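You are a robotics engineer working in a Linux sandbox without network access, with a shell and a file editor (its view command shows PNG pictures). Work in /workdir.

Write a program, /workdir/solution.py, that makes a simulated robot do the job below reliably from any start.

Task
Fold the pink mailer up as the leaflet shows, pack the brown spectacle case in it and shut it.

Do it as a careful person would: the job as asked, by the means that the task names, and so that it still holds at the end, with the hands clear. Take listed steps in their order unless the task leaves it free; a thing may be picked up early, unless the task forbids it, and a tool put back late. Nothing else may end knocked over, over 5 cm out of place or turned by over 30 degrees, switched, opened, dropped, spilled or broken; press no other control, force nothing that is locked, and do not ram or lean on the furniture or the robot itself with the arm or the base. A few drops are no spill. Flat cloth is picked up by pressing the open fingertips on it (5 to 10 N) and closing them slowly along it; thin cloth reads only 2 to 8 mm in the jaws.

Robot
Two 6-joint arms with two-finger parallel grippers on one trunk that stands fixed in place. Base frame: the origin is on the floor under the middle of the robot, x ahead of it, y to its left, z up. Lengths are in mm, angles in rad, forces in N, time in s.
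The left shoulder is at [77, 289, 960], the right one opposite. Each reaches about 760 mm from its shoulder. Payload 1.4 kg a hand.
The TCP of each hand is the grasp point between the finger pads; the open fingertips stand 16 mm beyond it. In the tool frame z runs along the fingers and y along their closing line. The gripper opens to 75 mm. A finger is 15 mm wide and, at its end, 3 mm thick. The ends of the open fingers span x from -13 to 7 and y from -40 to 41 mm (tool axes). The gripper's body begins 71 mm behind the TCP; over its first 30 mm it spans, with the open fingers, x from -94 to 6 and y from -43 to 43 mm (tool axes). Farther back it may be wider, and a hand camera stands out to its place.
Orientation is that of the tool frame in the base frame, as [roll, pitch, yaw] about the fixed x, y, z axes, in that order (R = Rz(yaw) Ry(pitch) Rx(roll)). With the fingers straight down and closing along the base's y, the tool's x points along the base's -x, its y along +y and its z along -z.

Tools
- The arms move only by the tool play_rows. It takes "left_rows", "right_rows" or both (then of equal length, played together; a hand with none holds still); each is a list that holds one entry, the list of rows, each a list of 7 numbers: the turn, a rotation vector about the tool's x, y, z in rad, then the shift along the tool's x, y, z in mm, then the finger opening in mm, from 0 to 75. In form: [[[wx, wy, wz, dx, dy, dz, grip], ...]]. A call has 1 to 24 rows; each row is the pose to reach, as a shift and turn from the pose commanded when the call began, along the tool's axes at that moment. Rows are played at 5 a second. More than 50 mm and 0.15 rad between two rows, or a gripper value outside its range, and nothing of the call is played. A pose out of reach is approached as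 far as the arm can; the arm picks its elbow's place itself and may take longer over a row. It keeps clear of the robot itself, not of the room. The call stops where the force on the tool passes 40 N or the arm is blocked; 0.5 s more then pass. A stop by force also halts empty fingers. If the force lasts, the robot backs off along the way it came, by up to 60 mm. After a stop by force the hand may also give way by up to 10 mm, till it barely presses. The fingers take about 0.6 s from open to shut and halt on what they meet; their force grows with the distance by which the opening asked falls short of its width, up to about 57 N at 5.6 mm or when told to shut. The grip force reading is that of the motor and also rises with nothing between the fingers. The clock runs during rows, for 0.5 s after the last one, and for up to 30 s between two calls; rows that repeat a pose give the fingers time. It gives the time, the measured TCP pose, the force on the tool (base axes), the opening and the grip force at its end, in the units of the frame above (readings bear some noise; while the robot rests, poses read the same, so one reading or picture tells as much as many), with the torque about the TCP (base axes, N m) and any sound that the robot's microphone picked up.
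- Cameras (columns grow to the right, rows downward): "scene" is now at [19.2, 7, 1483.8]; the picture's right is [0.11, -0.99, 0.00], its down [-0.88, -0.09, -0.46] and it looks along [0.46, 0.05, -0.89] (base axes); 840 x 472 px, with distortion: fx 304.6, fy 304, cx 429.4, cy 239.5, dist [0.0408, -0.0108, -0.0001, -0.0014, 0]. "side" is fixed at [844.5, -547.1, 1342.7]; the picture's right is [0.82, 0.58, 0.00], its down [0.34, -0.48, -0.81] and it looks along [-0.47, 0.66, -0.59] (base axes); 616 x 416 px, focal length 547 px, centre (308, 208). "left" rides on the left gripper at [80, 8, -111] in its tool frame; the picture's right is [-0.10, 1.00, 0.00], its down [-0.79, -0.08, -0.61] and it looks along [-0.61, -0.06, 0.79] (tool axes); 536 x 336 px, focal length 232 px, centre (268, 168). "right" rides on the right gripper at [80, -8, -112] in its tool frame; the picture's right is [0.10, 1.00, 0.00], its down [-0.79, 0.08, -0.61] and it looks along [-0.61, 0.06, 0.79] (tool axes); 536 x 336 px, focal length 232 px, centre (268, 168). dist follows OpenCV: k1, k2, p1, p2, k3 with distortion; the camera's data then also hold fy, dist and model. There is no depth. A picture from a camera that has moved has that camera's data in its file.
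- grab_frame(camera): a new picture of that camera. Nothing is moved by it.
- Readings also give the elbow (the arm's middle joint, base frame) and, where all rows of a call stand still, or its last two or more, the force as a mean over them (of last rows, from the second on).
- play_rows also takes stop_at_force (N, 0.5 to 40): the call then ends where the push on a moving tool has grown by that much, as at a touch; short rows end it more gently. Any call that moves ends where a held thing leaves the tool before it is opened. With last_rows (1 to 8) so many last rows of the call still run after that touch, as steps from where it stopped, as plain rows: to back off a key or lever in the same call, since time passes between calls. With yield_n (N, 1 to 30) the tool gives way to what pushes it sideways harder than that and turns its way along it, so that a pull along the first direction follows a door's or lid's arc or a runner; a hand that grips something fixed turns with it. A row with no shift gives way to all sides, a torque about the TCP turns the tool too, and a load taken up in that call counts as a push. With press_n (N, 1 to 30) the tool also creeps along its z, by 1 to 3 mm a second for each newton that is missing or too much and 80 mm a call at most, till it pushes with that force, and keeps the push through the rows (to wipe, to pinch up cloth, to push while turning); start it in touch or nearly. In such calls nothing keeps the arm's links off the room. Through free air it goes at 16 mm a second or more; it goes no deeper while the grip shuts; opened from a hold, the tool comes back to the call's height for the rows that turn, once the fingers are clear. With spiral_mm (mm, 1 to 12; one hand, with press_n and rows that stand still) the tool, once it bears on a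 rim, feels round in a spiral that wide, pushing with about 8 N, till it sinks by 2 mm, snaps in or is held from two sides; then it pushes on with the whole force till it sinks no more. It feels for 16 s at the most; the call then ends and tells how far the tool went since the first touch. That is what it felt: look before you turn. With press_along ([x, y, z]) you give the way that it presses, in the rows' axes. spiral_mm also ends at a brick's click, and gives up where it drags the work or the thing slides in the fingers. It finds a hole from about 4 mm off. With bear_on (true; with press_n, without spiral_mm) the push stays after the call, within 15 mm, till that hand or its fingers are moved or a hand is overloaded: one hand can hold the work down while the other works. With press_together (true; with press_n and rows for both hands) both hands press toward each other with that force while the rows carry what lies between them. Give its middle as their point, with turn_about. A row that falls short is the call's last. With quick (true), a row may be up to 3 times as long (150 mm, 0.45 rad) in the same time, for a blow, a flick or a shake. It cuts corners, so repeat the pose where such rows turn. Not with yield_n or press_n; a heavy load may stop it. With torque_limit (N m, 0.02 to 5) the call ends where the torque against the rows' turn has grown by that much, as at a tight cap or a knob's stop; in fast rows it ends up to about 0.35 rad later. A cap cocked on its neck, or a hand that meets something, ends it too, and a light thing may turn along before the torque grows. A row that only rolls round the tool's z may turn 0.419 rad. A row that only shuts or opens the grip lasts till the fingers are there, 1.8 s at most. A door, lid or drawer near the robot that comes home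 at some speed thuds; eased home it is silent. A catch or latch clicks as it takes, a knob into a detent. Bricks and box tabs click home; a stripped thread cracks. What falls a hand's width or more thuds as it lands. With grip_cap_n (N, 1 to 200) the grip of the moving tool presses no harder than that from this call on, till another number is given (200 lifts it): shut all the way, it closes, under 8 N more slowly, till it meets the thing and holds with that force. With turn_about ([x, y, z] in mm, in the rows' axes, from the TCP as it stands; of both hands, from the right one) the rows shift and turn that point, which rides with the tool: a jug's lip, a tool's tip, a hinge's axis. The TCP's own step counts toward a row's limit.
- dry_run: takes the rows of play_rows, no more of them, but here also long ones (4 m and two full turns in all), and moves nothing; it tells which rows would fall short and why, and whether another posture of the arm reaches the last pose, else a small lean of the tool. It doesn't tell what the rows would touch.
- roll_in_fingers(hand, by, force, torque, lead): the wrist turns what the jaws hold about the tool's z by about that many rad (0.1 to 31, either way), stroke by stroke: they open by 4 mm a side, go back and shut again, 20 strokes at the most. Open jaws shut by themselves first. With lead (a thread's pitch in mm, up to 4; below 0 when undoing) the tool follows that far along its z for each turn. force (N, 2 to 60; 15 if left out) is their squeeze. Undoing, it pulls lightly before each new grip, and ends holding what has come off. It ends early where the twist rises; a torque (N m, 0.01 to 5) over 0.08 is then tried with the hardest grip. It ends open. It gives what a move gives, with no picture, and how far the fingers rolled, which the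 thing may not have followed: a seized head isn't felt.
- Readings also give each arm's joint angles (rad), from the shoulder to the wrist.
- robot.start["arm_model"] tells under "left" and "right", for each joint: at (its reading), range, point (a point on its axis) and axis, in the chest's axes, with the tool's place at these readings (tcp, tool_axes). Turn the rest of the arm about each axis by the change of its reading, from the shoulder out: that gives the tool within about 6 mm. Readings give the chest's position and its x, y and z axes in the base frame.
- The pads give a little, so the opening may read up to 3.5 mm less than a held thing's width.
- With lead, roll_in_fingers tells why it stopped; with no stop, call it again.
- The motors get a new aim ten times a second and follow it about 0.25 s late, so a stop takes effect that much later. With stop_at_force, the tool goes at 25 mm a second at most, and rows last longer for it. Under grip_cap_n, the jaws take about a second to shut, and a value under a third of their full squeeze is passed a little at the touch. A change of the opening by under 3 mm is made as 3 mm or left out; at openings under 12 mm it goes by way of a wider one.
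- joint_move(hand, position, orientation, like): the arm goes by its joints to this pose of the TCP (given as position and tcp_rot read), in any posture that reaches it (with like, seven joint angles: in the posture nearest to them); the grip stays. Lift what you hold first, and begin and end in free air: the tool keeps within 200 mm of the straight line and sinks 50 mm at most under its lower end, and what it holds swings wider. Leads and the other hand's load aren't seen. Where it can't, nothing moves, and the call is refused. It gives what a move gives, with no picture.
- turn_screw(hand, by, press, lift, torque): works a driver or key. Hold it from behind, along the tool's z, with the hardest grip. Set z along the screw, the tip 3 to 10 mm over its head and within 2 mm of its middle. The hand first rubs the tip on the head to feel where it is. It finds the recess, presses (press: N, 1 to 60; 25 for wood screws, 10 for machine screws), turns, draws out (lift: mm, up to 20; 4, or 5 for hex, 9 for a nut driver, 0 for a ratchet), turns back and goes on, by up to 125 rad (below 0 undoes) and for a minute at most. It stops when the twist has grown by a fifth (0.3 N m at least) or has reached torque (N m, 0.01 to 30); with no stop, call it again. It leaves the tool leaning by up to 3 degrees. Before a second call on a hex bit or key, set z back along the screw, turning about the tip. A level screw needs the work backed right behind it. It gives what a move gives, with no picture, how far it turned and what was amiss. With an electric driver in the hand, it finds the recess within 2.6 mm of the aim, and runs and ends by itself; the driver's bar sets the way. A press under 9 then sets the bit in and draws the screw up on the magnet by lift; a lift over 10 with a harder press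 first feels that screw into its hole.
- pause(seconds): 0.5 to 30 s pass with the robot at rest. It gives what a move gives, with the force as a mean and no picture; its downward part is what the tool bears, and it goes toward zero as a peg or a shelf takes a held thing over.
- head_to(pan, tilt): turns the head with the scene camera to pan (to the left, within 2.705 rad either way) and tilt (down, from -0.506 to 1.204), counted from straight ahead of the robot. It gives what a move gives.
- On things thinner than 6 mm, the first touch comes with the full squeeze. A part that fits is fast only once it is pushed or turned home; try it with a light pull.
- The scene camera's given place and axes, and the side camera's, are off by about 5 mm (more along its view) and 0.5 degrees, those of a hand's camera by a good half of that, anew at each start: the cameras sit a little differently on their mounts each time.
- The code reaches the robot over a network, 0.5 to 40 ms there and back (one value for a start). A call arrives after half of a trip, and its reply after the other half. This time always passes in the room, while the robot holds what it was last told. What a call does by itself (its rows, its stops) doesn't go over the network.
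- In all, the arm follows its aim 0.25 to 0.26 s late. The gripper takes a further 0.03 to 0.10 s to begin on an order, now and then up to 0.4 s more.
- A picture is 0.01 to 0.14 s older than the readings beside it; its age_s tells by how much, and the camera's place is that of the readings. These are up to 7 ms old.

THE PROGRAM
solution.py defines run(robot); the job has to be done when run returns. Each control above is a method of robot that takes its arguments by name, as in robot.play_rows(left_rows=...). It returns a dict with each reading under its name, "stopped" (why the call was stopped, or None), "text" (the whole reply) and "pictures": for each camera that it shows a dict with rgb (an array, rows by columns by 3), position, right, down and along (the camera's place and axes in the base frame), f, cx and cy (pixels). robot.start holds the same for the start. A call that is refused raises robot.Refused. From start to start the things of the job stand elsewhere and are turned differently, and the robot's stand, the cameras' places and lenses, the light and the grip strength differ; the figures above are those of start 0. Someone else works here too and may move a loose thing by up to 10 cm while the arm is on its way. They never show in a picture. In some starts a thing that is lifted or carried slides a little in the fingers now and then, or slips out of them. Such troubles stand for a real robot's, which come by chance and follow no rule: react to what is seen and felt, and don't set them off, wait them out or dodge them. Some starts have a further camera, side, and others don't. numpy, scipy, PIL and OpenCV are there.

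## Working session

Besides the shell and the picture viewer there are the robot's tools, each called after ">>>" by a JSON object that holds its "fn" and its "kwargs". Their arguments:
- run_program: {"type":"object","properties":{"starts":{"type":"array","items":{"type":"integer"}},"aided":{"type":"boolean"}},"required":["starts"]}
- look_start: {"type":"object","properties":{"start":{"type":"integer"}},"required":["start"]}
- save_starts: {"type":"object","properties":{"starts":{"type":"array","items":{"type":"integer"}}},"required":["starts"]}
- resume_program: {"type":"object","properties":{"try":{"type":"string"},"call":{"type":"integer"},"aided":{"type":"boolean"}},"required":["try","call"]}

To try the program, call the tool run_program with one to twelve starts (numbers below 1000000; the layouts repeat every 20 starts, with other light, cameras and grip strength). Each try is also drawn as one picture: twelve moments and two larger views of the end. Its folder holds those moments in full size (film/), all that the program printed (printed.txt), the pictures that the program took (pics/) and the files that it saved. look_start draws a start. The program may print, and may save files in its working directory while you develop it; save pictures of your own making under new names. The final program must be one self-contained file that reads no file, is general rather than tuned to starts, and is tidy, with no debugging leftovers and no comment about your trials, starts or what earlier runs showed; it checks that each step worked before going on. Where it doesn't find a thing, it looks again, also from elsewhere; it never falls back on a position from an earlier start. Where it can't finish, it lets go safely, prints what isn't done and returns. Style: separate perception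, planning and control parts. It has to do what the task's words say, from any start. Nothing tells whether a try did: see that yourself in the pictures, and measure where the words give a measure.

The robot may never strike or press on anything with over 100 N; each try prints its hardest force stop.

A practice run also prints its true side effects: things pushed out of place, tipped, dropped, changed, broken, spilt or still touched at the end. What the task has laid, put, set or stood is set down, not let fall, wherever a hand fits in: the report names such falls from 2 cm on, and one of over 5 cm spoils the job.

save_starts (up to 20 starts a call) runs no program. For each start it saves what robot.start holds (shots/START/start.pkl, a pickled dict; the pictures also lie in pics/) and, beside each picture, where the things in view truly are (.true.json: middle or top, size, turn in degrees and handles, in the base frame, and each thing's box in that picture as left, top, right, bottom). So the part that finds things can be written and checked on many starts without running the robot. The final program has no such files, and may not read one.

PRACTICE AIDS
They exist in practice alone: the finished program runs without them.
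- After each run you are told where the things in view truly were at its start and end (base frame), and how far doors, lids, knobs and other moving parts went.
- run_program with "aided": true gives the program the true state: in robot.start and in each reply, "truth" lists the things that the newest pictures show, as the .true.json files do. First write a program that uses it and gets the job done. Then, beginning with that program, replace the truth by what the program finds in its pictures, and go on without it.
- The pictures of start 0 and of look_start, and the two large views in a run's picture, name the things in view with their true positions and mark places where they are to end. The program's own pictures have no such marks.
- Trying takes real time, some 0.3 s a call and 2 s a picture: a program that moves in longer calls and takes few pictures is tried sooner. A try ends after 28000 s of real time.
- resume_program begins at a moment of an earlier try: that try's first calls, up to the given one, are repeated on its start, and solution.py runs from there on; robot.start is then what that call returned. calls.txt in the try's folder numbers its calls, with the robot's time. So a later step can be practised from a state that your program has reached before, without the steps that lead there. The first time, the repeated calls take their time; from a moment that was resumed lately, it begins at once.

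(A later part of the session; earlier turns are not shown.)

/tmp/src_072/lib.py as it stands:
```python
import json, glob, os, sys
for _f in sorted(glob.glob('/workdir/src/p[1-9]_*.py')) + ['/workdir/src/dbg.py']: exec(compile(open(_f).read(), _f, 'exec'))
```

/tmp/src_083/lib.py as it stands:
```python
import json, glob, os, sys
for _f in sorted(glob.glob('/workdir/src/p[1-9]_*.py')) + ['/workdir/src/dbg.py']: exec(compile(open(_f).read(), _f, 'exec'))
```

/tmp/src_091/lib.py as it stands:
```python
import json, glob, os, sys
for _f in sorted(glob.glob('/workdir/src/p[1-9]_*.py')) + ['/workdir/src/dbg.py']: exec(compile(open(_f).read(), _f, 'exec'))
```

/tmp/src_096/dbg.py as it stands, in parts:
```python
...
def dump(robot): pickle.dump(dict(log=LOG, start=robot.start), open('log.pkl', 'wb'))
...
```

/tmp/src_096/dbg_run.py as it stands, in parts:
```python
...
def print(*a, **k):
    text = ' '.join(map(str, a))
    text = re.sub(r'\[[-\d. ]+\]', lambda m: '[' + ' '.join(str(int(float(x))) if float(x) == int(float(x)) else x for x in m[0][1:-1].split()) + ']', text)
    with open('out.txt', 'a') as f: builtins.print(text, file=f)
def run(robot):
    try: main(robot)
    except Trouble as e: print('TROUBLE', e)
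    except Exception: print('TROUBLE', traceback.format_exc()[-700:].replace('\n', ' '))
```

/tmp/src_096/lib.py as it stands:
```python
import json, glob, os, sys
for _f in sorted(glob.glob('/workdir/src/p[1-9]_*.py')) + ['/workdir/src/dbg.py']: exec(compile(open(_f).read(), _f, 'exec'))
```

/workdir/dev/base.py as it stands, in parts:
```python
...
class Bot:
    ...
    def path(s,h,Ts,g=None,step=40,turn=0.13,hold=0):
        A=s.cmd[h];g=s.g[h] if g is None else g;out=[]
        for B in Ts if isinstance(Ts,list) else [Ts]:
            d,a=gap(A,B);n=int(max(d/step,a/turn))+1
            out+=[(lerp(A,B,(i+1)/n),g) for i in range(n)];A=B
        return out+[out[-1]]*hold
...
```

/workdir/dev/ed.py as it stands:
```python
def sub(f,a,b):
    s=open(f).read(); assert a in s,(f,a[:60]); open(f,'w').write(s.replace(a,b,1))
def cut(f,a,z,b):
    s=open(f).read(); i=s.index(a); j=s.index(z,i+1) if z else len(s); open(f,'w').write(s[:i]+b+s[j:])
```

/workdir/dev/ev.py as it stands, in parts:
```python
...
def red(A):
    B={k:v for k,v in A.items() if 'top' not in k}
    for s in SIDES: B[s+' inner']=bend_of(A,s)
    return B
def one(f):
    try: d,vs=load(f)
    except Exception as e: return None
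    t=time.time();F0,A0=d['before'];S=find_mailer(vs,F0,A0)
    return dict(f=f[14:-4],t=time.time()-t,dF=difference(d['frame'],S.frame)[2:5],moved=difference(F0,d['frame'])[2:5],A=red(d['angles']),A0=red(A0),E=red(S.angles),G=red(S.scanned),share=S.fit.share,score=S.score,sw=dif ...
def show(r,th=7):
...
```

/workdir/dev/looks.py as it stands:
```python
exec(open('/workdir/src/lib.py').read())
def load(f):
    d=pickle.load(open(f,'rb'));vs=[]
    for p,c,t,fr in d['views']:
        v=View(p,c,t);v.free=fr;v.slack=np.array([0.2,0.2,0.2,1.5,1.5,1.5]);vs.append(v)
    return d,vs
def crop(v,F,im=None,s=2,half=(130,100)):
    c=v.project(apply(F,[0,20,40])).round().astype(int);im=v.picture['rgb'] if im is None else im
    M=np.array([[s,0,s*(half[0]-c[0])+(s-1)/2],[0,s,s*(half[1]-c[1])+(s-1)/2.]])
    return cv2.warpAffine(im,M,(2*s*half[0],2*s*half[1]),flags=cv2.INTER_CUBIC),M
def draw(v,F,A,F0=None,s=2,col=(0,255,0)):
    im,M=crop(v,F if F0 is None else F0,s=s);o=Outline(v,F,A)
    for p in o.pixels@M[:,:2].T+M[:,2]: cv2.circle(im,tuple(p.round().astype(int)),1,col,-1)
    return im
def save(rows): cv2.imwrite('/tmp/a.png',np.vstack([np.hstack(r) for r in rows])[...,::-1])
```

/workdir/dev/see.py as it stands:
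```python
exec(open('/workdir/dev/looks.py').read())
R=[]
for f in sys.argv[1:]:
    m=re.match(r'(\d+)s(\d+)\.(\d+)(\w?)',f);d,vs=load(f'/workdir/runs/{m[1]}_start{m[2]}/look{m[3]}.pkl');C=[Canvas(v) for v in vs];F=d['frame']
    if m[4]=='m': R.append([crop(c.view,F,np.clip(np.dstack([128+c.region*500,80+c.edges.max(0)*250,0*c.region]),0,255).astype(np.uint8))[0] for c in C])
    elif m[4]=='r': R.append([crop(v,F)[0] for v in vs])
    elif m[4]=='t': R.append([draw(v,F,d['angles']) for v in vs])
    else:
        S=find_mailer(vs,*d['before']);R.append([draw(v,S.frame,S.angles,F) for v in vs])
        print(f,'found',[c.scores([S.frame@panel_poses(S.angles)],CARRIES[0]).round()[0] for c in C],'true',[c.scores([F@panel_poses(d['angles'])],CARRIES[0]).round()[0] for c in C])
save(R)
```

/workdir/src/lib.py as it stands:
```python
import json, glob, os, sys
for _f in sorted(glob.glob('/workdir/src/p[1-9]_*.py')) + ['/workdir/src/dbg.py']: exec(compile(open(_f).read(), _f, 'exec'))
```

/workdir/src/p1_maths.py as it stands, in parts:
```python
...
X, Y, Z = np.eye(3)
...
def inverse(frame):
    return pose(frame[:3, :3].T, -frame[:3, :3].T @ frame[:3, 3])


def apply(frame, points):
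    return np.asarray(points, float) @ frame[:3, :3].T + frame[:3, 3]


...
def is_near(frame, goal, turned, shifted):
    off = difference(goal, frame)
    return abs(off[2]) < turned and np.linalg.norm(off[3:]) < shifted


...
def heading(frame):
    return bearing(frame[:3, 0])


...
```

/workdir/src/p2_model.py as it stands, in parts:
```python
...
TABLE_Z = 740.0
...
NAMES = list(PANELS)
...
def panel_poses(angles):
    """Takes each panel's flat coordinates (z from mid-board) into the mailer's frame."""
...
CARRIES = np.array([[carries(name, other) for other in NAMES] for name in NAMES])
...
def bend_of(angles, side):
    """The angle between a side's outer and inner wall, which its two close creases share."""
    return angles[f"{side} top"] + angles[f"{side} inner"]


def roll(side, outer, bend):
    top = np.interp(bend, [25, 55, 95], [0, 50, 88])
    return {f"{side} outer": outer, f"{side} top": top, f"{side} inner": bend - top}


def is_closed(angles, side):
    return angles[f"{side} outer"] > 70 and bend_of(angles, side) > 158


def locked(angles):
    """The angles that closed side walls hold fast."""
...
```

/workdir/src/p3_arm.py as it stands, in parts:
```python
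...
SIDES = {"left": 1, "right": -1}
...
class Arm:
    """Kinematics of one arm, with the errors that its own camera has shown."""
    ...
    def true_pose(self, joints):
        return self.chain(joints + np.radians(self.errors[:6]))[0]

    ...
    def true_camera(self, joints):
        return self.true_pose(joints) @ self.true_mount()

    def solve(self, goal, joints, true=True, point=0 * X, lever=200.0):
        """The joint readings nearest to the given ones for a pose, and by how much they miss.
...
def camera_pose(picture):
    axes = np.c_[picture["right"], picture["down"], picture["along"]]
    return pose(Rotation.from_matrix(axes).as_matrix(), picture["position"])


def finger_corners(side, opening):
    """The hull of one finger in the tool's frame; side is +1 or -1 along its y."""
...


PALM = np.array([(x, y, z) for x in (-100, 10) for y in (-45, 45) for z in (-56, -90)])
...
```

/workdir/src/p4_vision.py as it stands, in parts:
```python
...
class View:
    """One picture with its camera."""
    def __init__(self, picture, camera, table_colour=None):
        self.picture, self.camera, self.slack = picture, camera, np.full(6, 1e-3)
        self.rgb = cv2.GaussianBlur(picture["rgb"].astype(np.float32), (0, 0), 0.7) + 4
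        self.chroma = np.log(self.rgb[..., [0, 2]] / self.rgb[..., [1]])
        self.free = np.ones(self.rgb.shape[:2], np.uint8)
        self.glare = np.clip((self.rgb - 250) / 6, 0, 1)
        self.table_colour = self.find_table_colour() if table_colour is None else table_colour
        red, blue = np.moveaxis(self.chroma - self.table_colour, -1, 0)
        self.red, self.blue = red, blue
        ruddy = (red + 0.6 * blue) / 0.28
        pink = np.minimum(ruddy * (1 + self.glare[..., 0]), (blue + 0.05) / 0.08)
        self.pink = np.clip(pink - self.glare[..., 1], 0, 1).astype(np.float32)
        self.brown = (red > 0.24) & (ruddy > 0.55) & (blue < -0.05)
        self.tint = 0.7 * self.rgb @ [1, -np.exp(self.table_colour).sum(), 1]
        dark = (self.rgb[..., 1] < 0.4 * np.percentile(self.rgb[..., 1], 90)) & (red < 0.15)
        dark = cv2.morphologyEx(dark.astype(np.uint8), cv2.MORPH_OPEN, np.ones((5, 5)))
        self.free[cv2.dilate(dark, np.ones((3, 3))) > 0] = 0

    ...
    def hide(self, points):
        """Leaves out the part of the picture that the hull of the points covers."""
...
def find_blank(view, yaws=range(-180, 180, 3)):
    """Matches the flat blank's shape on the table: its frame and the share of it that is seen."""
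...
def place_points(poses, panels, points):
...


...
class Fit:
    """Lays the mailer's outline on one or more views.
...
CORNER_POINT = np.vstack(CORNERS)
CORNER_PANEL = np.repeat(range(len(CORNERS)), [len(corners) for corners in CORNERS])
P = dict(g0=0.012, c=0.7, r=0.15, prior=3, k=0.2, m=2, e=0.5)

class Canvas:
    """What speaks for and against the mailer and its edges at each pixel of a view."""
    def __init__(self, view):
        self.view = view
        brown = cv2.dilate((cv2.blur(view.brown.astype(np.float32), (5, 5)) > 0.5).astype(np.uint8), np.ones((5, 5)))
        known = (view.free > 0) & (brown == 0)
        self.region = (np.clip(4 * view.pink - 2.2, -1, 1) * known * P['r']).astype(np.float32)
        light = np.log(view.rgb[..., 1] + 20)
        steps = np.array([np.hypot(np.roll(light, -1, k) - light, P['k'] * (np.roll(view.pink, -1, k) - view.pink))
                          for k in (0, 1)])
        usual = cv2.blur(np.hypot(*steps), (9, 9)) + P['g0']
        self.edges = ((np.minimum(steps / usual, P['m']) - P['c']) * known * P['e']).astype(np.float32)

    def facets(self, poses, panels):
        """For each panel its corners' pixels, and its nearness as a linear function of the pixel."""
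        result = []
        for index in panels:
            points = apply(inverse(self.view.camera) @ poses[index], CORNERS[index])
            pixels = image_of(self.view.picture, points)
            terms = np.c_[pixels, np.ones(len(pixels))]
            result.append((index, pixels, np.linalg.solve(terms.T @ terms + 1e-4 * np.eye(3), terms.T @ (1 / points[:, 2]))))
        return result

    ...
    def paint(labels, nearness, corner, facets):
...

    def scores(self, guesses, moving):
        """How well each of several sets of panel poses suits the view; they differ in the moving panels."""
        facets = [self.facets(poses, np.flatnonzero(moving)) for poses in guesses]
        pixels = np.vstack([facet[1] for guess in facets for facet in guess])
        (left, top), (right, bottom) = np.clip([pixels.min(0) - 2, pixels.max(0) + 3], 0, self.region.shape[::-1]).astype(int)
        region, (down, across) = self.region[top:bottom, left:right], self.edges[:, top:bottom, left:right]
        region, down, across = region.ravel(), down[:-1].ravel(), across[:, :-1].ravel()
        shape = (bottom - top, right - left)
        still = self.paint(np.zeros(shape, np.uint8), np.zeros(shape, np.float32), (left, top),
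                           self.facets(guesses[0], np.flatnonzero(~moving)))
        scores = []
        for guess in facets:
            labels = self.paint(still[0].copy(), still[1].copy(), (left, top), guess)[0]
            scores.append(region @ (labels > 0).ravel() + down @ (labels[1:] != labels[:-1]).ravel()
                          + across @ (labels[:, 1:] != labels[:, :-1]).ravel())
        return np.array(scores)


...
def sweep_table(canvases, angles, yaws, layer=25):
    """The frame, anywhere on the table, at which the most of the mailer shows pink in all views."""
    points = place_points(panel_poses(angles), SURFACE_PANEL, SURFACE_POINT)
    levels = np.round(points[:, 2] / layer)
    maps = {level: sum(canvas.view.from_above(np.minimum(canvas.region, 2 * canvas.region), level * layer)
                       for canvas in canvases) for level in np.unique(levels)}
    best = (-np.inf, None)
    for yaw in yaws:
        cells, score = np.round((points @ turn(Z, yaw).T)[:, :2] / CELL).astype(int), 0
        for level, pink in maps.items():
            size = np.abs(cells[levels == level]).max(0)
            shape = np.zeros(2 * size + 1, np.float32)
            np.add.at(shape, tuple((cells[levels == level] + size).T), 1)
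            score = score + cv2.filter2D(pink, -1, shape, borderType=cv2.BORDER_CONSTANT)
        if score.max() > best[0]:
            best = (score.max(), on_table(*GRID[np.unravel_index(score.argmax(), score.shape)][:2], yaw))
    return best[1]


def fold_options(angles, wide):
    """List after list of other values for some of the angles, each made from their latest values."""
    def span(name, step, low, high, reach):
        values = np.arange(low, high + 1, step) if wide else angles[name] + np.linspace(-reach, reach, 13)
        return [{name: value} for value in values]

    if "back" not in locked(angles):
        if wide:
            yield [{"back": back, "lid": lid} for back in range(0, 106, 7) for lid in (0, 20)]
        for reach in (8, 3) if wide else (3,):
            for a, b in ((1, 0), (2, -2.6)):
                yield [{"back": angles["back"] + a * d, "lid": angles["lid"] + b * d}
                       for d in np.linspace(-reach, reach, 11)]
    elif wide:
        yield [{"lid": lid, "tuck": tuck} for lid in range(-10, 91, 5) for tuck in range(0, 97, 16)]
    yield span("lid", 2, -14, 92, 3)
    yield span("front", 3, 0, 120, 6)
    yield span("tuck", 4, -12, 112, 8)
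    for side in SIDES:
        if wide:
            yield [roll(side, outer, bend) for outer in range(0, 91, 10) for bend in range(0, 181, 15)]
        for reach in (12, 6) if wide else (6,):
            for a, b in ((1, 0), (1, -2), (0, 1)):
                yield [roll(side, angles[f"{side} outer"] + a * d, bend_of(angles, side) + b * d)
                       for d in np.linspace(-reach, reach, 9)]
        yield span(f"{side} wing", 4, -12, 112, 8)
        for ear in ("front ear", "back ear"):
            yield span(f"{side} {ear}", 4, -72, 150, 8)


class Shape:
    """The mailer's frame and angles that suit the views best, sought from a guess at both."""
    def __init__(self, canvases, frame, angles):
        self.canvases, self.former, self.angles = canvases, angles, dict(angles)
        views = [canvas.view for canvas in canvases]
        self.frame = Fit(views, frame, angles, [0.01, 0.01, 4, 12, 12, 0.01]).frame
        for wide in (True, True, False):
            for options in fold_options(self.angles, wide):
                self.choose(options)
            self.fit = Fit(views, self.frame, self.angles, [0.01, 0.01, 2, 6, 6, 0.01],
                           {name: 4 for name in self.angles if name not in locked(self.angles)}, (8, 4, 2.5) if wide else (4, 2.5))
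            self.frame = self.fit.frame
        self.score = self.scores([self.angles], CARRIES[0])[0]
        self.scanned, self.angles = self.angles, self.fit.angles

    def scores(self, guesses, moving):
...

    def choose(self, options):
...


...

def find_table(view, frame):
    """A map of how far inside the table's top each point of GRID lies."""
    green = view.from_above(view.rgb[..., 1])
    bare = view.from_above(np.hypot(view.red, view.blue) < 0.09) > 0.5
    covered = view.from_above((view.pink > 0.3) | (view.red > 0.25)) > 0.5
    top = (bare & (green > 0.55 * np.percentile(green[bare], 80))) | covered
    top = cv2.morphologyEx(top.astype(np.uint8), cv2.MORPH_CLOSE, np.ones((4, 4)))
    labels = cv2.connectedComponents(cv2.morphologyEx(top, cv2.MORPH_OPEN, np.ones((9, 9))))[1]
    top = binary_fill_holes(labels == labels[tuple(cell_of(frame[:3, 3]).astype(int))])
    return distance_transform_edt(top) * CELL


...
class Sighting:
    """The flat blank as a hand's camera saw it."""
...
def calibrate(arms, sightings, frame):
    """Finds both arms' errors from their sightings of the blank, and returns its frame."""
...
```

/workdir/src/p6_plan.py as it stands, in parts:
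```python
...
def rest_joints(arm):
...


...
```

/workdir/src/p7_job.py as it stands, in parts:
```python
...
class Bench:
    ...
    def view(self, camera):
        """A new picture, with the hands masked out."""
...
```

View /tmp/a.png

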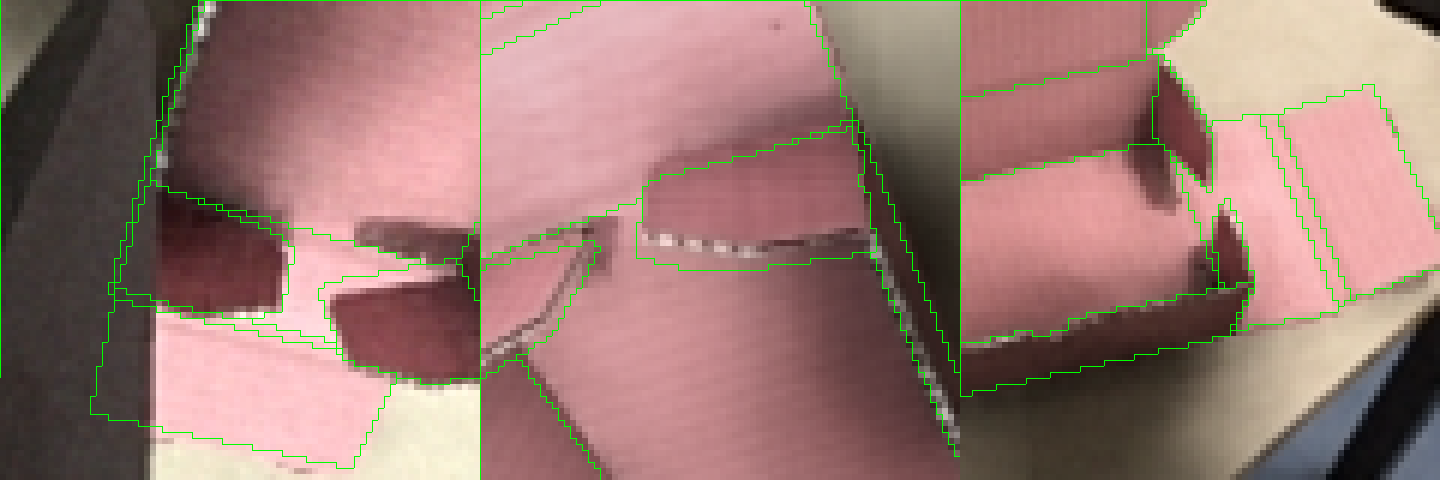

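```bash
cd /workdir; cat > dev/recal.py <<'E'
exec(open('/workdir/dev/looks.py').read())
import glob,json,os
from multiprocessing import Pool
cv2.setNumThreads(1)
def pic(f):
    p=json.load(open(f));p['rgb']=cv2.imread(f[:-5]+'.png')[...,::-1].copy();return p
def one(run):
    n=int(run.split('start')[1]);st=pickle.load(open(f'/workdir/shots/{n}/start.pkl','rb'));arms={s:Arm(st,s) for s in SIDES}
    fs=[f for f in sorted(glob.glob(f'/workdir/runs/{run}/pics/*.json')) if 'true' not in f and '/000_' not in f]
    sc=pic([f for f in fs if 'scene' in f][0]);scene=View(sc,camera_pose(sc));frame=Fit([scene],find_blank(scene)[0],{},[.01,.01,4,10,10,.01]).frame
    S={s:[] for s in SIDES};out=run;ims=[]
    for s,arm in arms.items():
        tc=None;out+=' '+s[0]
        for f in [f for f in fs if s in os.path.basename(f)][:8]:
            p=pic(f);q=arm.solve(camera_pose(p)@inverse(arm.mount),rest_joints(arm),true=False)[0];v=View(p,arm.true_camera(q),tc);tc=v.table_colour
            for part in (finger_corners(1,75),finger_corners(-1,75),PALM): v.hide(apply(arm.true_pose(q),part))
            g,_=find_blank(v,heading(frame)+np.arange(-12,13,3));fit=Fit([v],g,{},[4,4,4,15,15,15],reaches=(24,16,8,4,2.5));out+=f' {fit.share:.2f}'
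            if fit.share>.75:S[s].append(Sighting(q,v,fit))
            ims.append(draw(v,fit.frame,{},s=1))
        out+=str(tc.round(2))
    F,m=calibrate(arms,S,frame);return out+f' miss {m:.2f}',ims
R=Pool(2).map(one,sys.argv[1:]);print('\n'.join(r[0] for r in R))
E
python3 - <<'E'
import os
print([n for n in (22,23,26,27,28,35) if os.path.exists(f'/workdir/shots/{n}')])
E
```

```text
[]
```

>>> {"fn": "save_starts", "kwargs": {"starts": [22,23,26,27]}}

```text
shots/22: start.pkl, pics/000_scene.true.json, pics/000_right.true.json, pics/000_left.true.json, pics/000_side.true.json
shots/23: start.pkl, pics/000_scene.true.json, pics/000_right.true.json, pics/000_left.true.json, pics/000_side.true.json
shots/26: start.pkl, pics/000_scene.true.json, pics/000_right.true.json, pics/000_left.true.json, pics/000_side.true.json
shots/27: start.pkl, pics/000_scene.true.json, pics/000_right.true.json, pics/000_left.true.json, pics/000_side.true.json
```

```bash
cd /workdir; export OMP_NUM_THREADS=1 OPENBLAS_NUM_THREADS=1; python3 dev/recal.py 099_start22 099_start23 099_start27 099_start26; grep -h calibrated runs/*/out.txt | tr '\n' ' '
```

```text
099_start22 l 0.52 0.86 0.78 0.96 0.68 0.95 0.93 0.72[ 0.04 -0.09] r 0.79 0.83 0.76 0.92 0.88 0.90 0.80 0.86[ 0.1  -0.16] miss 0.83
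099_start23 l 0.81 0.97 0.75 0.87 0.69 0.89 0.86 0.75[ 0.03 -0.09] r 0.89 0.90 0.95 0.86 0.92 0.81 0.76 0.77[ 0.06 -0.08] miss 0.93
099_start27 l 0.89 0.90 0.81 0.90 0.86 0.91 0.95 0.87[ 0.05 -0.07] r 0.90 0.94 0.94 0.95 0.95 0.91 0.90 0.87[ 0.06 -0.11] miss 0.93
099_start26 l 0.86 0.91 0.92 0.93 0.94 0.93 0.89 0.89[ 0.03 -0.13] r 0.92 0.90 0.93 0.97 0.97 0.94 0.85 0.91[ 0.05 -0.17] miss 0.82
calibrated [8, 8] 1.17 calibrated [8, 7] 0.82 calibrated [8, 8] 1.25 calibrated [4, 5] 0.71 calibrated [8, 7] 0.78 calibrated [8, 8] 1.17 calibrated [8, 6] 0.82 calibrated [8, 8] 1.19 calibrated [8, 8] 0.65 calibrated [7, 6] 0.96 calibrated [8, 6] 0.84 calibrated [8, 8] 0.77 calibrated [8, 8] 0.68 calibrated [8, 6] 0.72 calibrated [8, 6] 0.84 calibrated [8, 8] 0.91 calibrated [7, 7] 2.22 calibrated [8, 7] 0.75 calibrated [8, 4] 0.77 calibrated [8, 8] 0.84 calibrated [8, 8] 0.74 
```

```bash
cd /workdir/src; python3 - <<'E'
exec(open('/workdir/dev/ed.py').read())
sub('p4_vision.py','''        dark = (self.rgb[..., 1] < 0.4 * np.percentile(self.rgb[..., 1], 90)) & (red < 0.15)
''','''        self.grey = (blue > 0.06) & (ruddy < 0.3)
        dark = (self.rgb[..., 1] < (0.35 + 0.3 * self.grey) * np.percentile(self.rgb[..., 1], 90)) & (ruddy < 0.5)
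''')
sub('p4_vision.py',"* known * P['r'])","* (known & ~view.grey) * P['r'])")
sub('p4_vision.py',"        self.view = view\n        brown","        self.view, self.camera = view, view.camera\n        brown")
sub('p4_vision.py',"apply(inverse(self.view.camera) @ poses[index]","apply(inverse(self.camera) @ poses[index]")
E
cd ..; cat > dev/tune.py <<'E'
exec(open('/workdir/dev/looks.py').read())
import glob
from multiprocessing import Pool
cv2.setNumThreads(1)
class C2(Canvas):
    def __init__(s,v):
        Canvas.__init__(s,v);brown=cv2.dilate((cv2.blur(v.brown.astype(np.float32),(5,5))>.5).astype(np.uint8),np.ones((5,5)));k=s.known=((v.free>0)&(brown==0)).astype(np.float32)
        L=s.light=np.log(v.rgb[...,1]+20);st=np.array([np.hypot(np.roll(L,-1,a)-L,.2*(np.roll(v.pink,-1,a)-v.pink)) for a in (0,1)]);g=np.hypot(*st)
        A=np.minimum(st/(cv2.blur(g,(9,9))+.012),2);B=st*g/(g*g+.05**2);D=np.minimum(st,.25)*4;bl=lambda e,x:np.array([cv2.GaussianBlur(i,(0,0),x) for i in e])
        s.E=np.array([A*0+1,A,bl(A,1.2),B,bl(B,1.2),bl(B,4),D])*k
    def comp(s,guesses,moving):
        facets=[s.facets(p,np.flatnonzero(moving)) for p in guesses];px=np.vstack([f[1] for g in facets for f in g])
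        (l,t),(r,b)=np.clip([px.min(0)-2,px.max(0)+3],0,s.region.shape[::-1]).astype(int)
        if r-l<2 or b-t<2: return np.zeros((len(guesses),10))
        E=s.E[:,:,t:b,l:r];dn=E[:,0,:-1].reshape(len(E),-1);ac=E[:,1,:,:-1].reshape(len(E),-1);k=s.known[t:b,l:r].ravel();L=s.light[t:b,l:r].ravel()*k;reg=s.region[t:b,l:r].ravel()/P['r']
        still=s.paint(np.zeros((b-t,r-l),np.uint8),np.zeros((b-t,r-l),np.float32),(l,t),s.facets(guesses[0],np.flatnonzero(~moving)));out=[]
        for g in facets:
            lab=s.paint(still[0].copy(),still[1].copy(),(l,t),g)[0];n=np.bincount(lab.ravel(),k)+1e-6;m=np.bincount(lab.ravel(),L);q=np.bincount(lab.ravel(),L*L)
            out.append(np.r_[reg@(lab>0).ravel(),dn[:,(lab[1:]!=lab[:-1]).ravel()].sum(1)+ac[:,(lab[:,1:]!=lab[:,:-1]).ravel()].sum(1),(m*m/n).sum(),-(n*np.log(np.maximum(q/n-(m/n)**2,0)+.01)).sum()])
        return np.array(out)
def one(f):
    try:d,vs=load(f)
    except Exception: return []
    A=d['angles'];fit=Fit(vs,d['frame'],A,[.01,.01,1,3,3,.01],reaches=(6,3,2.5))
    if fit.share<.6: return []
    F=fit.frame;C=[C2(v) for v in vs];R=[]
    for c,cam in zip(C,fit.cameras): c.camera=cam
    for j,n in enumerate(NAMES):
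        if j==0 or 'top' in n or n in locked(A) or (A['lid']>60 and n!='lid'): continue
        lo,hi,st=(-70,150,4) if 'ear' in n else (A[n]-30,A[n]+30,1.5) if n in('back','lid') else (-12,112,3)
        vals=np.arange(lo,hi,st)+np.random.rand()*st;G=[F@panel_poses({**A,n:v}) for v in vals];ok=np.array([place_points(g,CORNER_PANEL,CORNER_POINT)[:,2].min()>TABLE_Z-3 for g in G])
        if ok.sum()<3 or abs(vals[ok]-A[n]).min()>4: continue
        R.append((f,n,A[n],vals[ok],sum(c.comp([g for g,o in zip(G,ok) if o],CARRIES[j]) for c in C)))
    return R
fs=[f for f in sorted(glob.glob('/workdir/runs/*/look*.pkl')) if int(f[14:17])>=49 and not(f[14:17]=='090' and int(f[-6:-4])>=17)]
pickle.dump(sum(Pool(2).map(one,fs,1),[]),open('/tmp/tune.pkl','wb'))
E
cat > dev/looks_patch.py <<'E'
E
export OMP_NUM_THREADS=1 OPENBLAS_NUM_THREADS=1; sed -i 's/v.free=fr;/v.free=v.free*fr;/' dev/looks.py; time python3 dev/tune.py
cat > dev/tune2.py <<'E'
import pickle,numpy as np
from scipy.optimize import minimize
from scipy.special import logsumexp
np.set_printoptions(suppress=True,linewidth=200)
R=pickle.load(open('/tmp/tune.pkl','rb'));N=max(len(r[3]) for r in R);X=np.zeros((len(R),N,10));E=np.full((len(R),N),999.)
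for i,(f,n,a,v,c) in enumerate(R): X[i,:len(v)]=c-c.mean(0);E[i,:len(v)]=abs(v-a)*(2 if n in('back','lid') else .7 if 'ear' in n else 1)
kind=np.array([r[1].split()[-1] for r in R]);sc=X[E<999].std(0);X/=sc
def run(use):
    def f(w):
        s=np.where(E<999,X[...,use]@w,-1e9);a=logsumexp(s,1);s2=s-.5*(np.minimum(E,30)/3.5)**2;b=logsumexp(s2,1);l=a-b
        return np.log1p(l).mean(),np.einsum('i,ij,ijk->k',1/(1+l),np.exp(s-a[:,None])-np.exp(s2-b[:,None]),X[...,use])/len(R)
    o=minimize(f,np.ones(len(use)),jac=True,method='L-BFGS-B');rep(use,o.x,o.fun)
def rep(use,w,fun=0):
    e=E[np.arange(len(R)),np.where(E<999,X[...,use]@w,-1e9).argmax(1)]
    print(use,(w/sc[use]).round(3),round(fun,3),' '.join(f'{k}:{(e[kind==k]>7).sum()}/{(e[kind==k]>15).sum()}' for k in np.unique(kind)))
print({k:int((kind==k).sum()) for k in np.unique(kind).tolist()});rep([0,1,2],np.array([.15,-.35,.5])*sc[:3])
for use in ([0,1,2],[0,1,3],[0,1,4],[0,1,5],[0,1,7],[0,1,4,6],[0,1,2,8],[0,1,2,9],[0,1,3,8],[0,1,3,9],[0,1,4,8],[0,1,4,9],[0,1,4,6,9],list(range(10))): run(use)
E
python3 dev/tune2.py
```

```text
{'back': 145, 'ear': 558, 'front': 147, 'inner': 279, 'lid': 203, 'outer': 279, 'tuck': 200, 'wing': 400}
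[0, 1, 2] [ 0.15 -0.35  0.5 ] 0 back:0/0 ear:6/3 front:6/0 inner:6/1 lid:0/0 outer:1/1 tuck:12/0 wing:13/3
[0, 1, 2] [ 0.037 -0.51   0.797] 0.189 back:0/0 ear:4/1 front:8/0 inner:6/1 lid:0/0 outer:0/0 tuck:11/0 wing:14/6
[0, 1, 3] [ 0.054 -1.312  2.406] 0.156 back:0/0 ear:3/1 front:5/0 inner:2/1 lid:0/0 outer:0/0 tuck:10/0 wing:12/4
[0, 1, 4] [ 0.039 -0.344  1.533] 0.185 back:0/0 ear:5/3 front:8/0 inner:6/0 lid:0/0 outer:0/0 tuck:17/0 wing:12/4
[0, 1, 5] [-0.005 -1.123  3.559] 0.164 back:0/0 ear:5/3 front:5/0 inner:4/1 lid:0/0 outer:0/0 tuck:13/0 wing:15/3
[0, 1, 7] [ 0.031 -0.385  2.063] 0.202 back:0/0 ear:7/3 front:8/0 inner:7/1 lid:0/0 outer:0/0 tuck:12/0 wing:15/4
[0, 1, 4, 6] [ 0.056 -0.135  2.131 -1.621] 0.182 back:0/0 ear:3/1 front:8/0 inner:4/0 lid:0/0 outer:0/0 tuck:16/0 wing:11/3
[0, 1, 2, 8] [ 0.039 -0.531  0.824  0.007] 0.189 back:0/0 ear:4/1 front:8/0 inner:6/1 lid:0/0 outer:0/0 tuck:11/0 wing:13/5
[0, 1, 2, 9] [ 0.033 -0.469  0.754 -0.001] 0.189 back:0/0 ear:4/1 front:8/0 inner:6/1 lid:0/0 outer:0/0 tuck:11/0 wing:14/6
[0, 1, 3, 8] [ 0.062 -2.243  3.868  0.375] 0.156 back:0/0 ear:4/1 front:5/0 inner:2/1 lid:0/0 outer:0/0 tuck:9/0 wing:13/4
[0, 1, 3, 9] [ 0.076 -1.479  2.769 -0.004] 0.156 back:0/0 ear:3/1 front:5/0 inner:3/2 lid:0/0 outer:0/0 tuck:11/0 wing:13/4
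[0, 1, 4, 8] [ 0.052 -0.384  1.761  0.218] 0.183 back:0/0 ear:4/2 front:8/0 inner:8/2 lid:0/0 outer:0/0 tuck:14/0 wing:12/4
[0, 1, 4, 9] [ 0.055 -0.675  1.839 -0.004] 0.185 back:0/0 ear:5/3 front:7/0 inner:5/1 lid:0/0 outer:0/0 tuck:15/0 wing:12/2
[0, 1, 4, 6, 9] [ 0.058 -0.146  2.387 -1.872 -0.003] 0.182 back:0/0 ear:3/1 front:8/0 inner:4/0 lid:0/0 outer:0/0 tuck:16/0 wing:11/3
[0, 1, 2, 3, 4, 5, 6, 7, 8, 9] [-0.014 -0.359  0.786 -0.917 -0.171  8.107 -6.246 -1.985  0.93  -0.025] 0.144 back:0/0 ear:3/2 front:3/0 inner:1/0 lid:0/0 outer:0/0 tuck:8/0 wing:16/3
real	1m12.952s
user	2m20.865s
sys	0m3.031s
```

```bash
cd /workdir/src; python3 - <<'E'
exec(open('/workdir/dev/ed.py').read())
sub('p4_vision.py',"        self.edges = ((np.minimum(steps / usual, P['m']) - P['c']) * known * P['e']).astype(np.float32)","""        steps = np.array([cv2.GaussianBlur(np.minimum(step / usual, 2), (0, 0), 1.2) for step in steps])
        self.edges = ((2.4 * steps - P['c']) * known).astype(np.float32)""")
sub('p4_vision.py',"P = dict(g0=0.012, c=0.7, r=0.15, prior=3, k=0.2, m=2, e=0.5)","P = dict(g0=0.012, c=1.3, r=0.08, prior=2, k=0.2)")
sub('p2_model.py','> 70 and bend_of(angles, side) > 158','> 72')
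cut('p4_vision.py','        self.canvases, self.former','    def scores(self, guesses, moving):\n        poses','''        self.canvases, self.frame, self.former, self.angles = canvases, frame, angles, dict(angles)
        self.fit(12, {}, (16, 8, 4, 2.5))
        for wide in (True, True, False):
            for options in fold_options(self.angles, wide):
                self.choose(options)
            loose = {name: 4 for name in self.angles if name not in locked(self.angles)}
            fit = self.fit(6, loose, (8, 4, 2.5) if wide else (4, 2.5))
        self.score, self.share = self.scores([self.angles], CARRIES[0])[0], fit.share
        self.scanned, self.angles = self.angles, fit.angles

    def fit(self, shift, loose, reaches):
        fit = Fit([canvas.view for canvas in self.canvases], self.frame, self.angles,
                  [0.01, 0.01, shift / 3, shift, shift, 0.01], loose, reaches)
        self.frame = fit.frame
        for canvas, camera in zip(self.canvases, fit.cameras):
            canvas.camera = camera
        return fit

''')
sub('p4_vision.py',"for outer in range(0, 91, 10) for bend in range(0, 181, 15)","for outer in range(0, 81, 8) for bend in range(0, 121, 12)")
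E
cd ..; sed -i 's/S.fit.share/S.share/' dev/ev.py; export OMP_NUM_THREADS=1 OPENBLAS_NUM_THREADS=1; time python3 dev/ev.py '049*/look*' '08[479]*/look*' '09[1-9]*/look*'
```

```text
multiprocessing.pool.RemoteTraceback: 
"""
Traceback (most recent call last):
  File "/workdir/dev/ev.py", line 12, in one
    t=time.time();F0,A0=d['before'];S=find_mailer(vs,F0,A0)
                                      ~~~~~~~~~~~^^^^^^^^^^
  File "/workdir/src/p4_vision.py", line 377, in find_mailer
    best = Shape(canvases, frame, angles)
  File "/workdir/src/p4_vision.py", line 344, in __init__
    for options in fold_options(self.angles, wide):
                   ~~~~~~~~~~~~^^^^^^^^^^^^^^^^^^^
  File "/workdir/src/p4_vision.py", line 313, in fold_options
    if "back" not in locked(angles):
                     ~~~~~~^^^^^^^^
  File "/workdir/src/p2_model.py", line 99, in locked
    closed = [side for side in ("left", "right") if is_closed(angles, side)]
                                                    ~~~~~~~~~^^^^^^^^^^^^^^
  File "/workdir/src/p2_model.py", line 94, in is_closed
    return angles[f"{side} outer"] > 72
           ~~~~~~^^^^^^^^^^^^^^^^^
KeyError: 'left outer'
"""

The above exception was the direct cause of the following exception:

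Traceback (most recent call last):
  File "/workdir/dev/ev.py", line 23, in <module>
    for r in Pool(2).imap(one,fs):
             ~~~~~~~~~~~~^^^^^^^^
KeyError: 'left outer'

real	0m0.675s
user	0m0.753s
sys	0m0.116s
```

```bash
cd /workdir; sed -i "s/F0,A0=d\['before'\];/F0,A0=d['before'];A0={**dict.fromkeys(NAMES[1:],0.),**A0};/" dev/ev.py; export OMP_NUM_THREADS=1 OPENBLAS_NUM_THREADS=1; time python3 dev/ev.py '049*/look*' '08[479]*/look*' '09[1-9]*/look*' 2>&1 | tail -40
```

```text
049s1.09 5s mv [ -4 125  -3] dF [0 0 0] 0.80 6215 RO 0>0:8 RI 20>20:-0
049s2.10 5s mv [-10 117  -8] dF [0 1 0] 0.85 5522 RO 0>0:7 RI 20>20:-2
084s1.06 3s mv [-1  1  1] dF [0 0 0] 0.89 6611 tuck -0>0:-10
084s1.10 3s mv [0 0 0] dF [ 0  0 -1] 0.90 5858 RI 20>20:12
084s1.15 6s mv [ -1 -59  26] dF [0 0 0] 0.79 5382 RI 109>181:84
084s1.18 3s mv [ -5 -13 -22] dF [0 0 0] 0.85 5384 tuck 0>0:23 RI 176>180:116
084s1.19 3s mv [ 0  1 -2] dF [0 1 0] 0.83 5996 RI 180>181:154
084s1.20 6s mv [ -7  42 -63] dF [0 0 0] 0.77 6824 tuck 0>0:-7
084s1.21 3s mv [ 0  0 -1] dF [0 0 1] 0.72 5766 tuck 0>0:-13 RI 181>181:191
084s1.22 3s mv [0 0 0] dF [0 0 1] 0.72 5804 tuck 0>0:-14
084s6.09 3s mv [0 0 0] dF [ 0  1 -1] 0.75 5647 RI 16>16:9
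084s6.14 6s mv [ -7  27 -14] dF [ 0 -3  2] 0.88 4925 LFE 90>73:-3 LBE 81>64:95 RFE 84>84:4
084s6.18 6s mv [  2 -45  19] dF [ 0 -1  0] 0.84 5359 RI 67>178:97
084s6.19 3s mv [ 0  0 -3] dF [0 0 0] 0.90 5825 RI 178>178:170
084s6.20 3s mv [-1  0 -2] dF [ 0  0 -1] 0.91 5579 RI 178>178:170
084s6.21 3s mv [-18  21 -22] dF [ 0 -1  0] 0.75 5697 RI 178>181:116
084s6.23 3s mv [-4 -4  9] dF [0 0 0] 0.89 5537 RI 181>182:171
084s6.24 3s mv [-3 -4  8] dF [0 0 0] 0.89 5420 RI 182>182:175
087s1.13 3s mv [ 0  2 25] dF [-1  0  0] 0.80 4953 RO 25>18:28 RI 56>56:43
091s1.17 4s mv [-1  0  1] dF [1 1 1] 0.86 4520 LO 0>25:33 LI 21>57:44
091s1.27 2s mv [ 2 -8 51] dF [ 0  0 -2] 0.80 2619 tuck 57>60:87
091s1.28 4s mv [-5 -1 80] dF [ 0 -1 -1] 0.88 2702 tuck 60>61:40
092s1.26 5s mv [  3   0 -97] dF [  4   0 -60] 0.21 1299 tuck 33>30:87 RO 90>90:55 RI 179>179:41 RBE 90>90:-70 RW 93>93:-10
093s1.26 4s mv [  3   5 -89] dF [  0   2 -34] 0.22 1148 tuck 36>34:88 LW 94>94:111 RW 93>93:105
096s1.27 4s mv [  4   3 -90] dF [  1   1 -50] 0.19 1053 tuck 51>47:105 LW 94>94:112
098s1.27 2s mv [ 0 -1 -2] dF [ 0 -1 -1] 0.78 4096 tuck 70>96:105 LW 94>94:113
098s1.28 2s mv [0 0 0] dF [ 0 -1 -1] 0.83 4067 LW 94>94:120 RW 93>93:120
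099s23.01 3s mv [1 4 1] dF [0 1 0] 0.82 3785 LFE 0>-0:93
153 t 3.2 dF90 [0.3 0.9 1.2]
E LI -1/5 LFE 0/3 LO 0/2 RI -2/7 RFE 0/3 LBE 0/2 RO 0/3 LW 0/4 front 0/2 RBE 0/2 back -1/2 lid 0/2 tuck -1/5 RW -0/4
G LI -0/6 LFE 0/3 LO 1/3 RI -3/9 RFE 0/4 LBE 0/3 RO 1/4 LW 0/4 front 0/5 RBE 0/3 back -0/2 lid 0/4 tuck 0/7 RW -0/5
real	4m6.221s
user	8m6.792s
sys	0m0.605s
```

```bash
cd /workdir; python3 - <<'E'
import pickle,numpy as np
for r in pickle.load(open('/tmp/ev.pkl','rb')):
    if abs(r['sw'][1:]).max()>15 or abs(r['sw'][0])>8: print(r['f'],r['sw'].round(),r['moved'].round())
print(np.percentile([r['share'] for r in pickle.load(open('/tmp/ev.pkl','rb'))],[2,3,5,10,50]))
E
python3 dev/see.py 092s1.26t 092s1.26m 084s6.14
```

```text
084_start6/look14 [ -1. -29.  10.] [ -7.  27. -14.]
087_start1/look07 [ -4.   1. -20.] [  4.  35. -71.]
087_start1/look15 [ -1. -27.  10.] [1. 0. 3.]
092_start1/look26 [  5.   4. -58.] [  3.  -0. -97.]
093_start1/look26 [  5.   2. -59.] [  3.   5. -89.]
096_start1/look27 [ 12.  11. -59.] [  4.   3. -90.]
[0.66164898 0.6725741  0.71742723 0.76129416 0.87631027]
084s6.14 found [np.float32(1255.0), np.float32(1380.0), np.float32(2139.0)] true [np.float32(1494.0), np.float32(1738.0), np.float32(2218.0)]
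```

View /tmp/a.png

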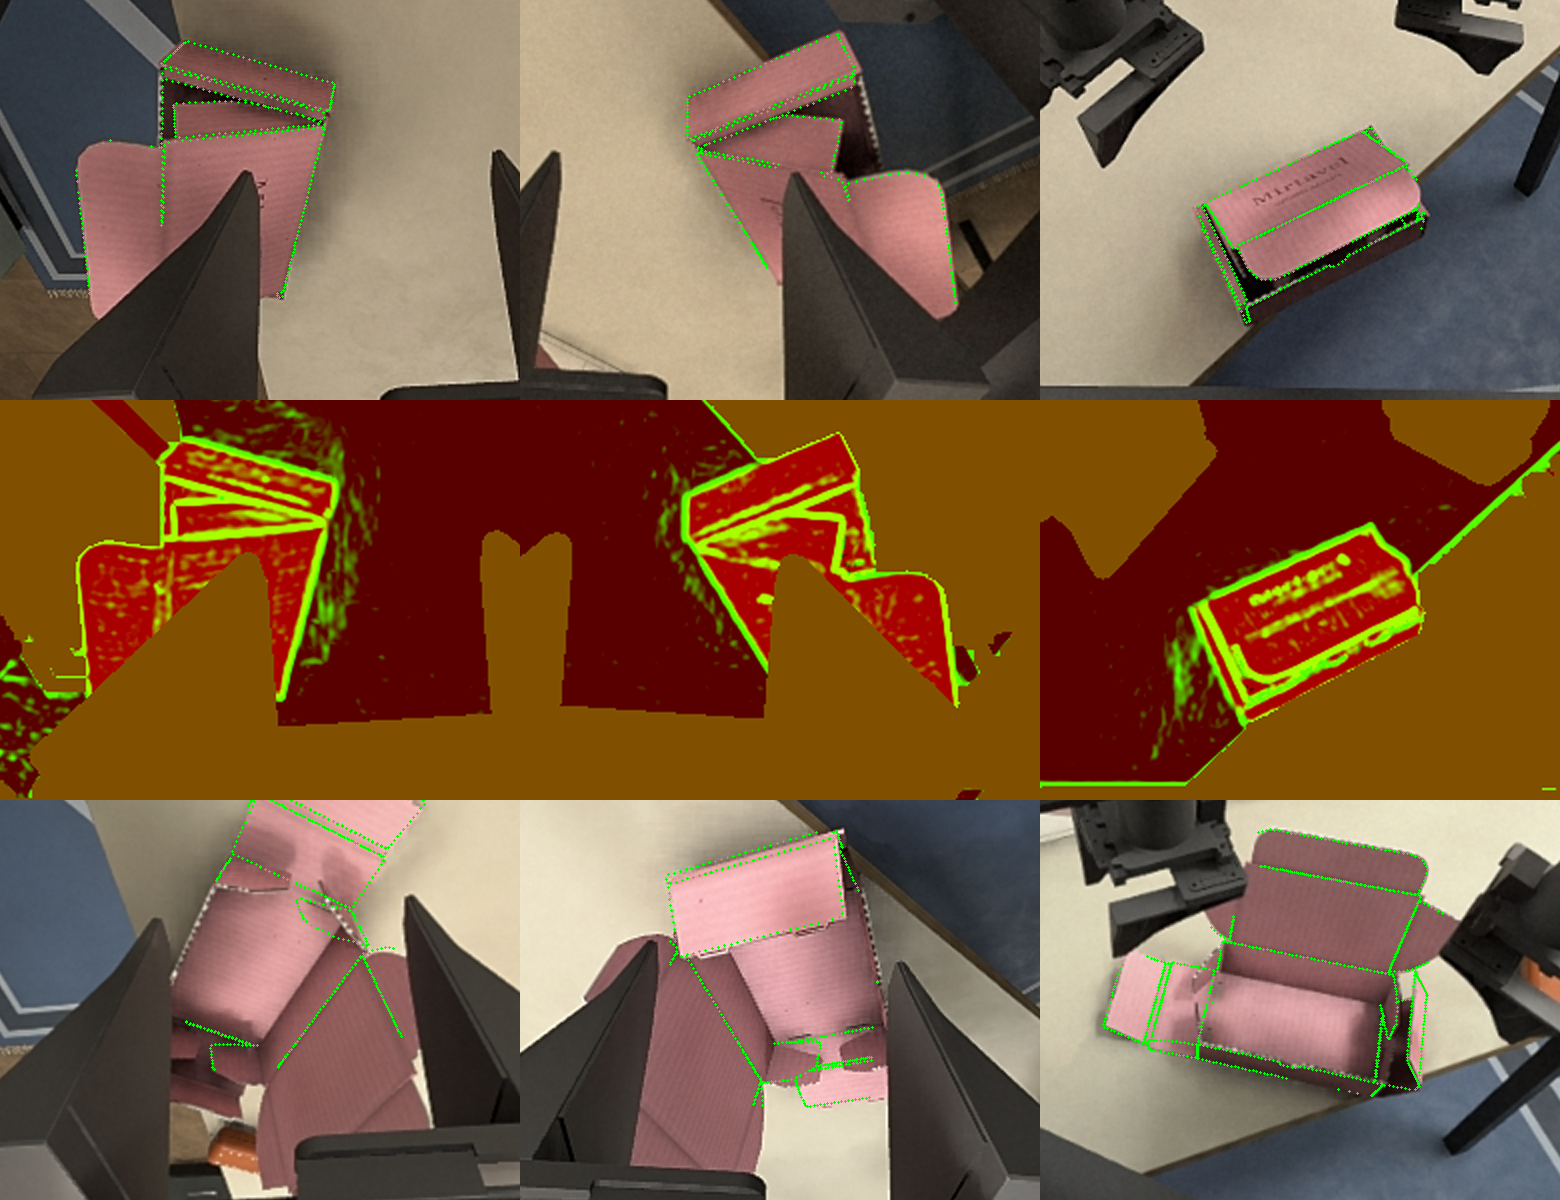

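```bash
cd /workdir/src; python3 - <<'E'
exec(open('/workdir/dev/ed.py').read())
sub('p4_vision.py','''        self.grey = (blue > 0.06) & (ruddy < 0.3)
        dark = (self.rgb[..., 1] < (0.35 + 0.3 * self.grey) * np.percentile(self.rgb[..., 1], 90)) & (ruddy < 0.5)
''','''        dull = (ruddy < 0.45) & (cv2.blur(blue - red, (5, 5)) < 0.36)
        self.grey = dull & (blue > 0.06)
        dark = dull & (self.rgb[..., 1] < (0.35 + 0.3 * self.grey) * np.percentile(self.rgb[..., 1], 90))
''')
sub('p4_vision.py',"for canvas in canvases) for level in np.unique(levels)}","for canvas in canvases) for level in np.unique(levels[levels < 3])}")
sub('p4_vision.py',"at which the most of the mailer shows pink in all views","at which the mailer's low parts show most pink in all views")
cut('p4_vision.py','    best = Shape(canvases, frame, angles)','def find_table(','''    best = Shape(canvases, frame, angles)
    if best.share < 0.7 or not is_near(best.frame, frame, 4, 10):
        elsewhere = sweep_table(canvases, angles, heading(frame) + np.arange(-48, 49, 6))
        if not is_near(elsewhere, best.frame, 7, 15):
            best = max(best, Shape(canvases, elsewhere, angles), key=lambda shape: shape.score)
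        best = max(best, Shape(canvases, best.frame, angles), key=lambda shape: shape.score)
    return best


''')
E
cd ..; sed -i "s/,sw=difference(d\['frame'\],S.elsewhere)\[2:5\]//" dev/ev.py; sed -i "s/    for s in SIDES: B\[s+' inner'\]=bend_of(A,s)/    for s in SIDES: B[s+' inner']=bend_of(A,s)+2*A[s+' outer']/" dev/ev.py; export OMP_NUM_THREADS=1 OPENBLAS_NUM_THREADS=1; time python3 dev/ev.py  '084_start6/look1[2-6]' '087*/look*' '09[1-8]*/look*' 2>&1 | tail -40; sed -n '/^def braced/,$p' src/p6_plan.py | head -5
```

```text
091s1.17 3s mv [-1  0  1] dF [1 1 1] 0.86 4524 LO 0>25:33
091s1.28 5s mv [-5 -1 80] dF [ 0 -1 -1] 0.88 2704 tuck 60>61:40
097s1.26 2s mv [ 1 -3  2] dF [ 0  0 -2] 0.79 3341 tuck 33>60:68
098s1.27 2s mv [ 0 -1 -2] dF [ 0 -1 -1] 0.77 4098 tuck 70>96:105 LW 94>94:113
098s1.28 2s mv [0 0 0] dF [ 0 -1 -1] 0.83 4060 LW 94>94:120
47 t 3.4 dF90 [0.3 0.9 1.6]
E front 0/2 back -1/2 lid 0/2 tuck 1/5 LO 1/1 LI 1/2 LFE 0/3 LBE 0/2 LW 0/4 RO 0/2 RI 1/2 RFE 0/2 RBE 0/1 RW -1/3
G front 0/2 back -1/2 lid 1/3 tuck 0/6 LO 1/3 LI 1/2 LFE 0/3 LBE 0/1 LW 0/5 RO 0/3 RI 1/3 RFE 0/2 RBE 0/1 RW -1/4
def braced(hold, ways):
    """The ways of a holding hand that takes up the sideways push of the other one."""
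    return [hold.pushing(-0.7 * way.force * [1, 1, 0]) for way in ways]


real	1m22.093s
user	2m40.933s
sys	0m0.242s
```

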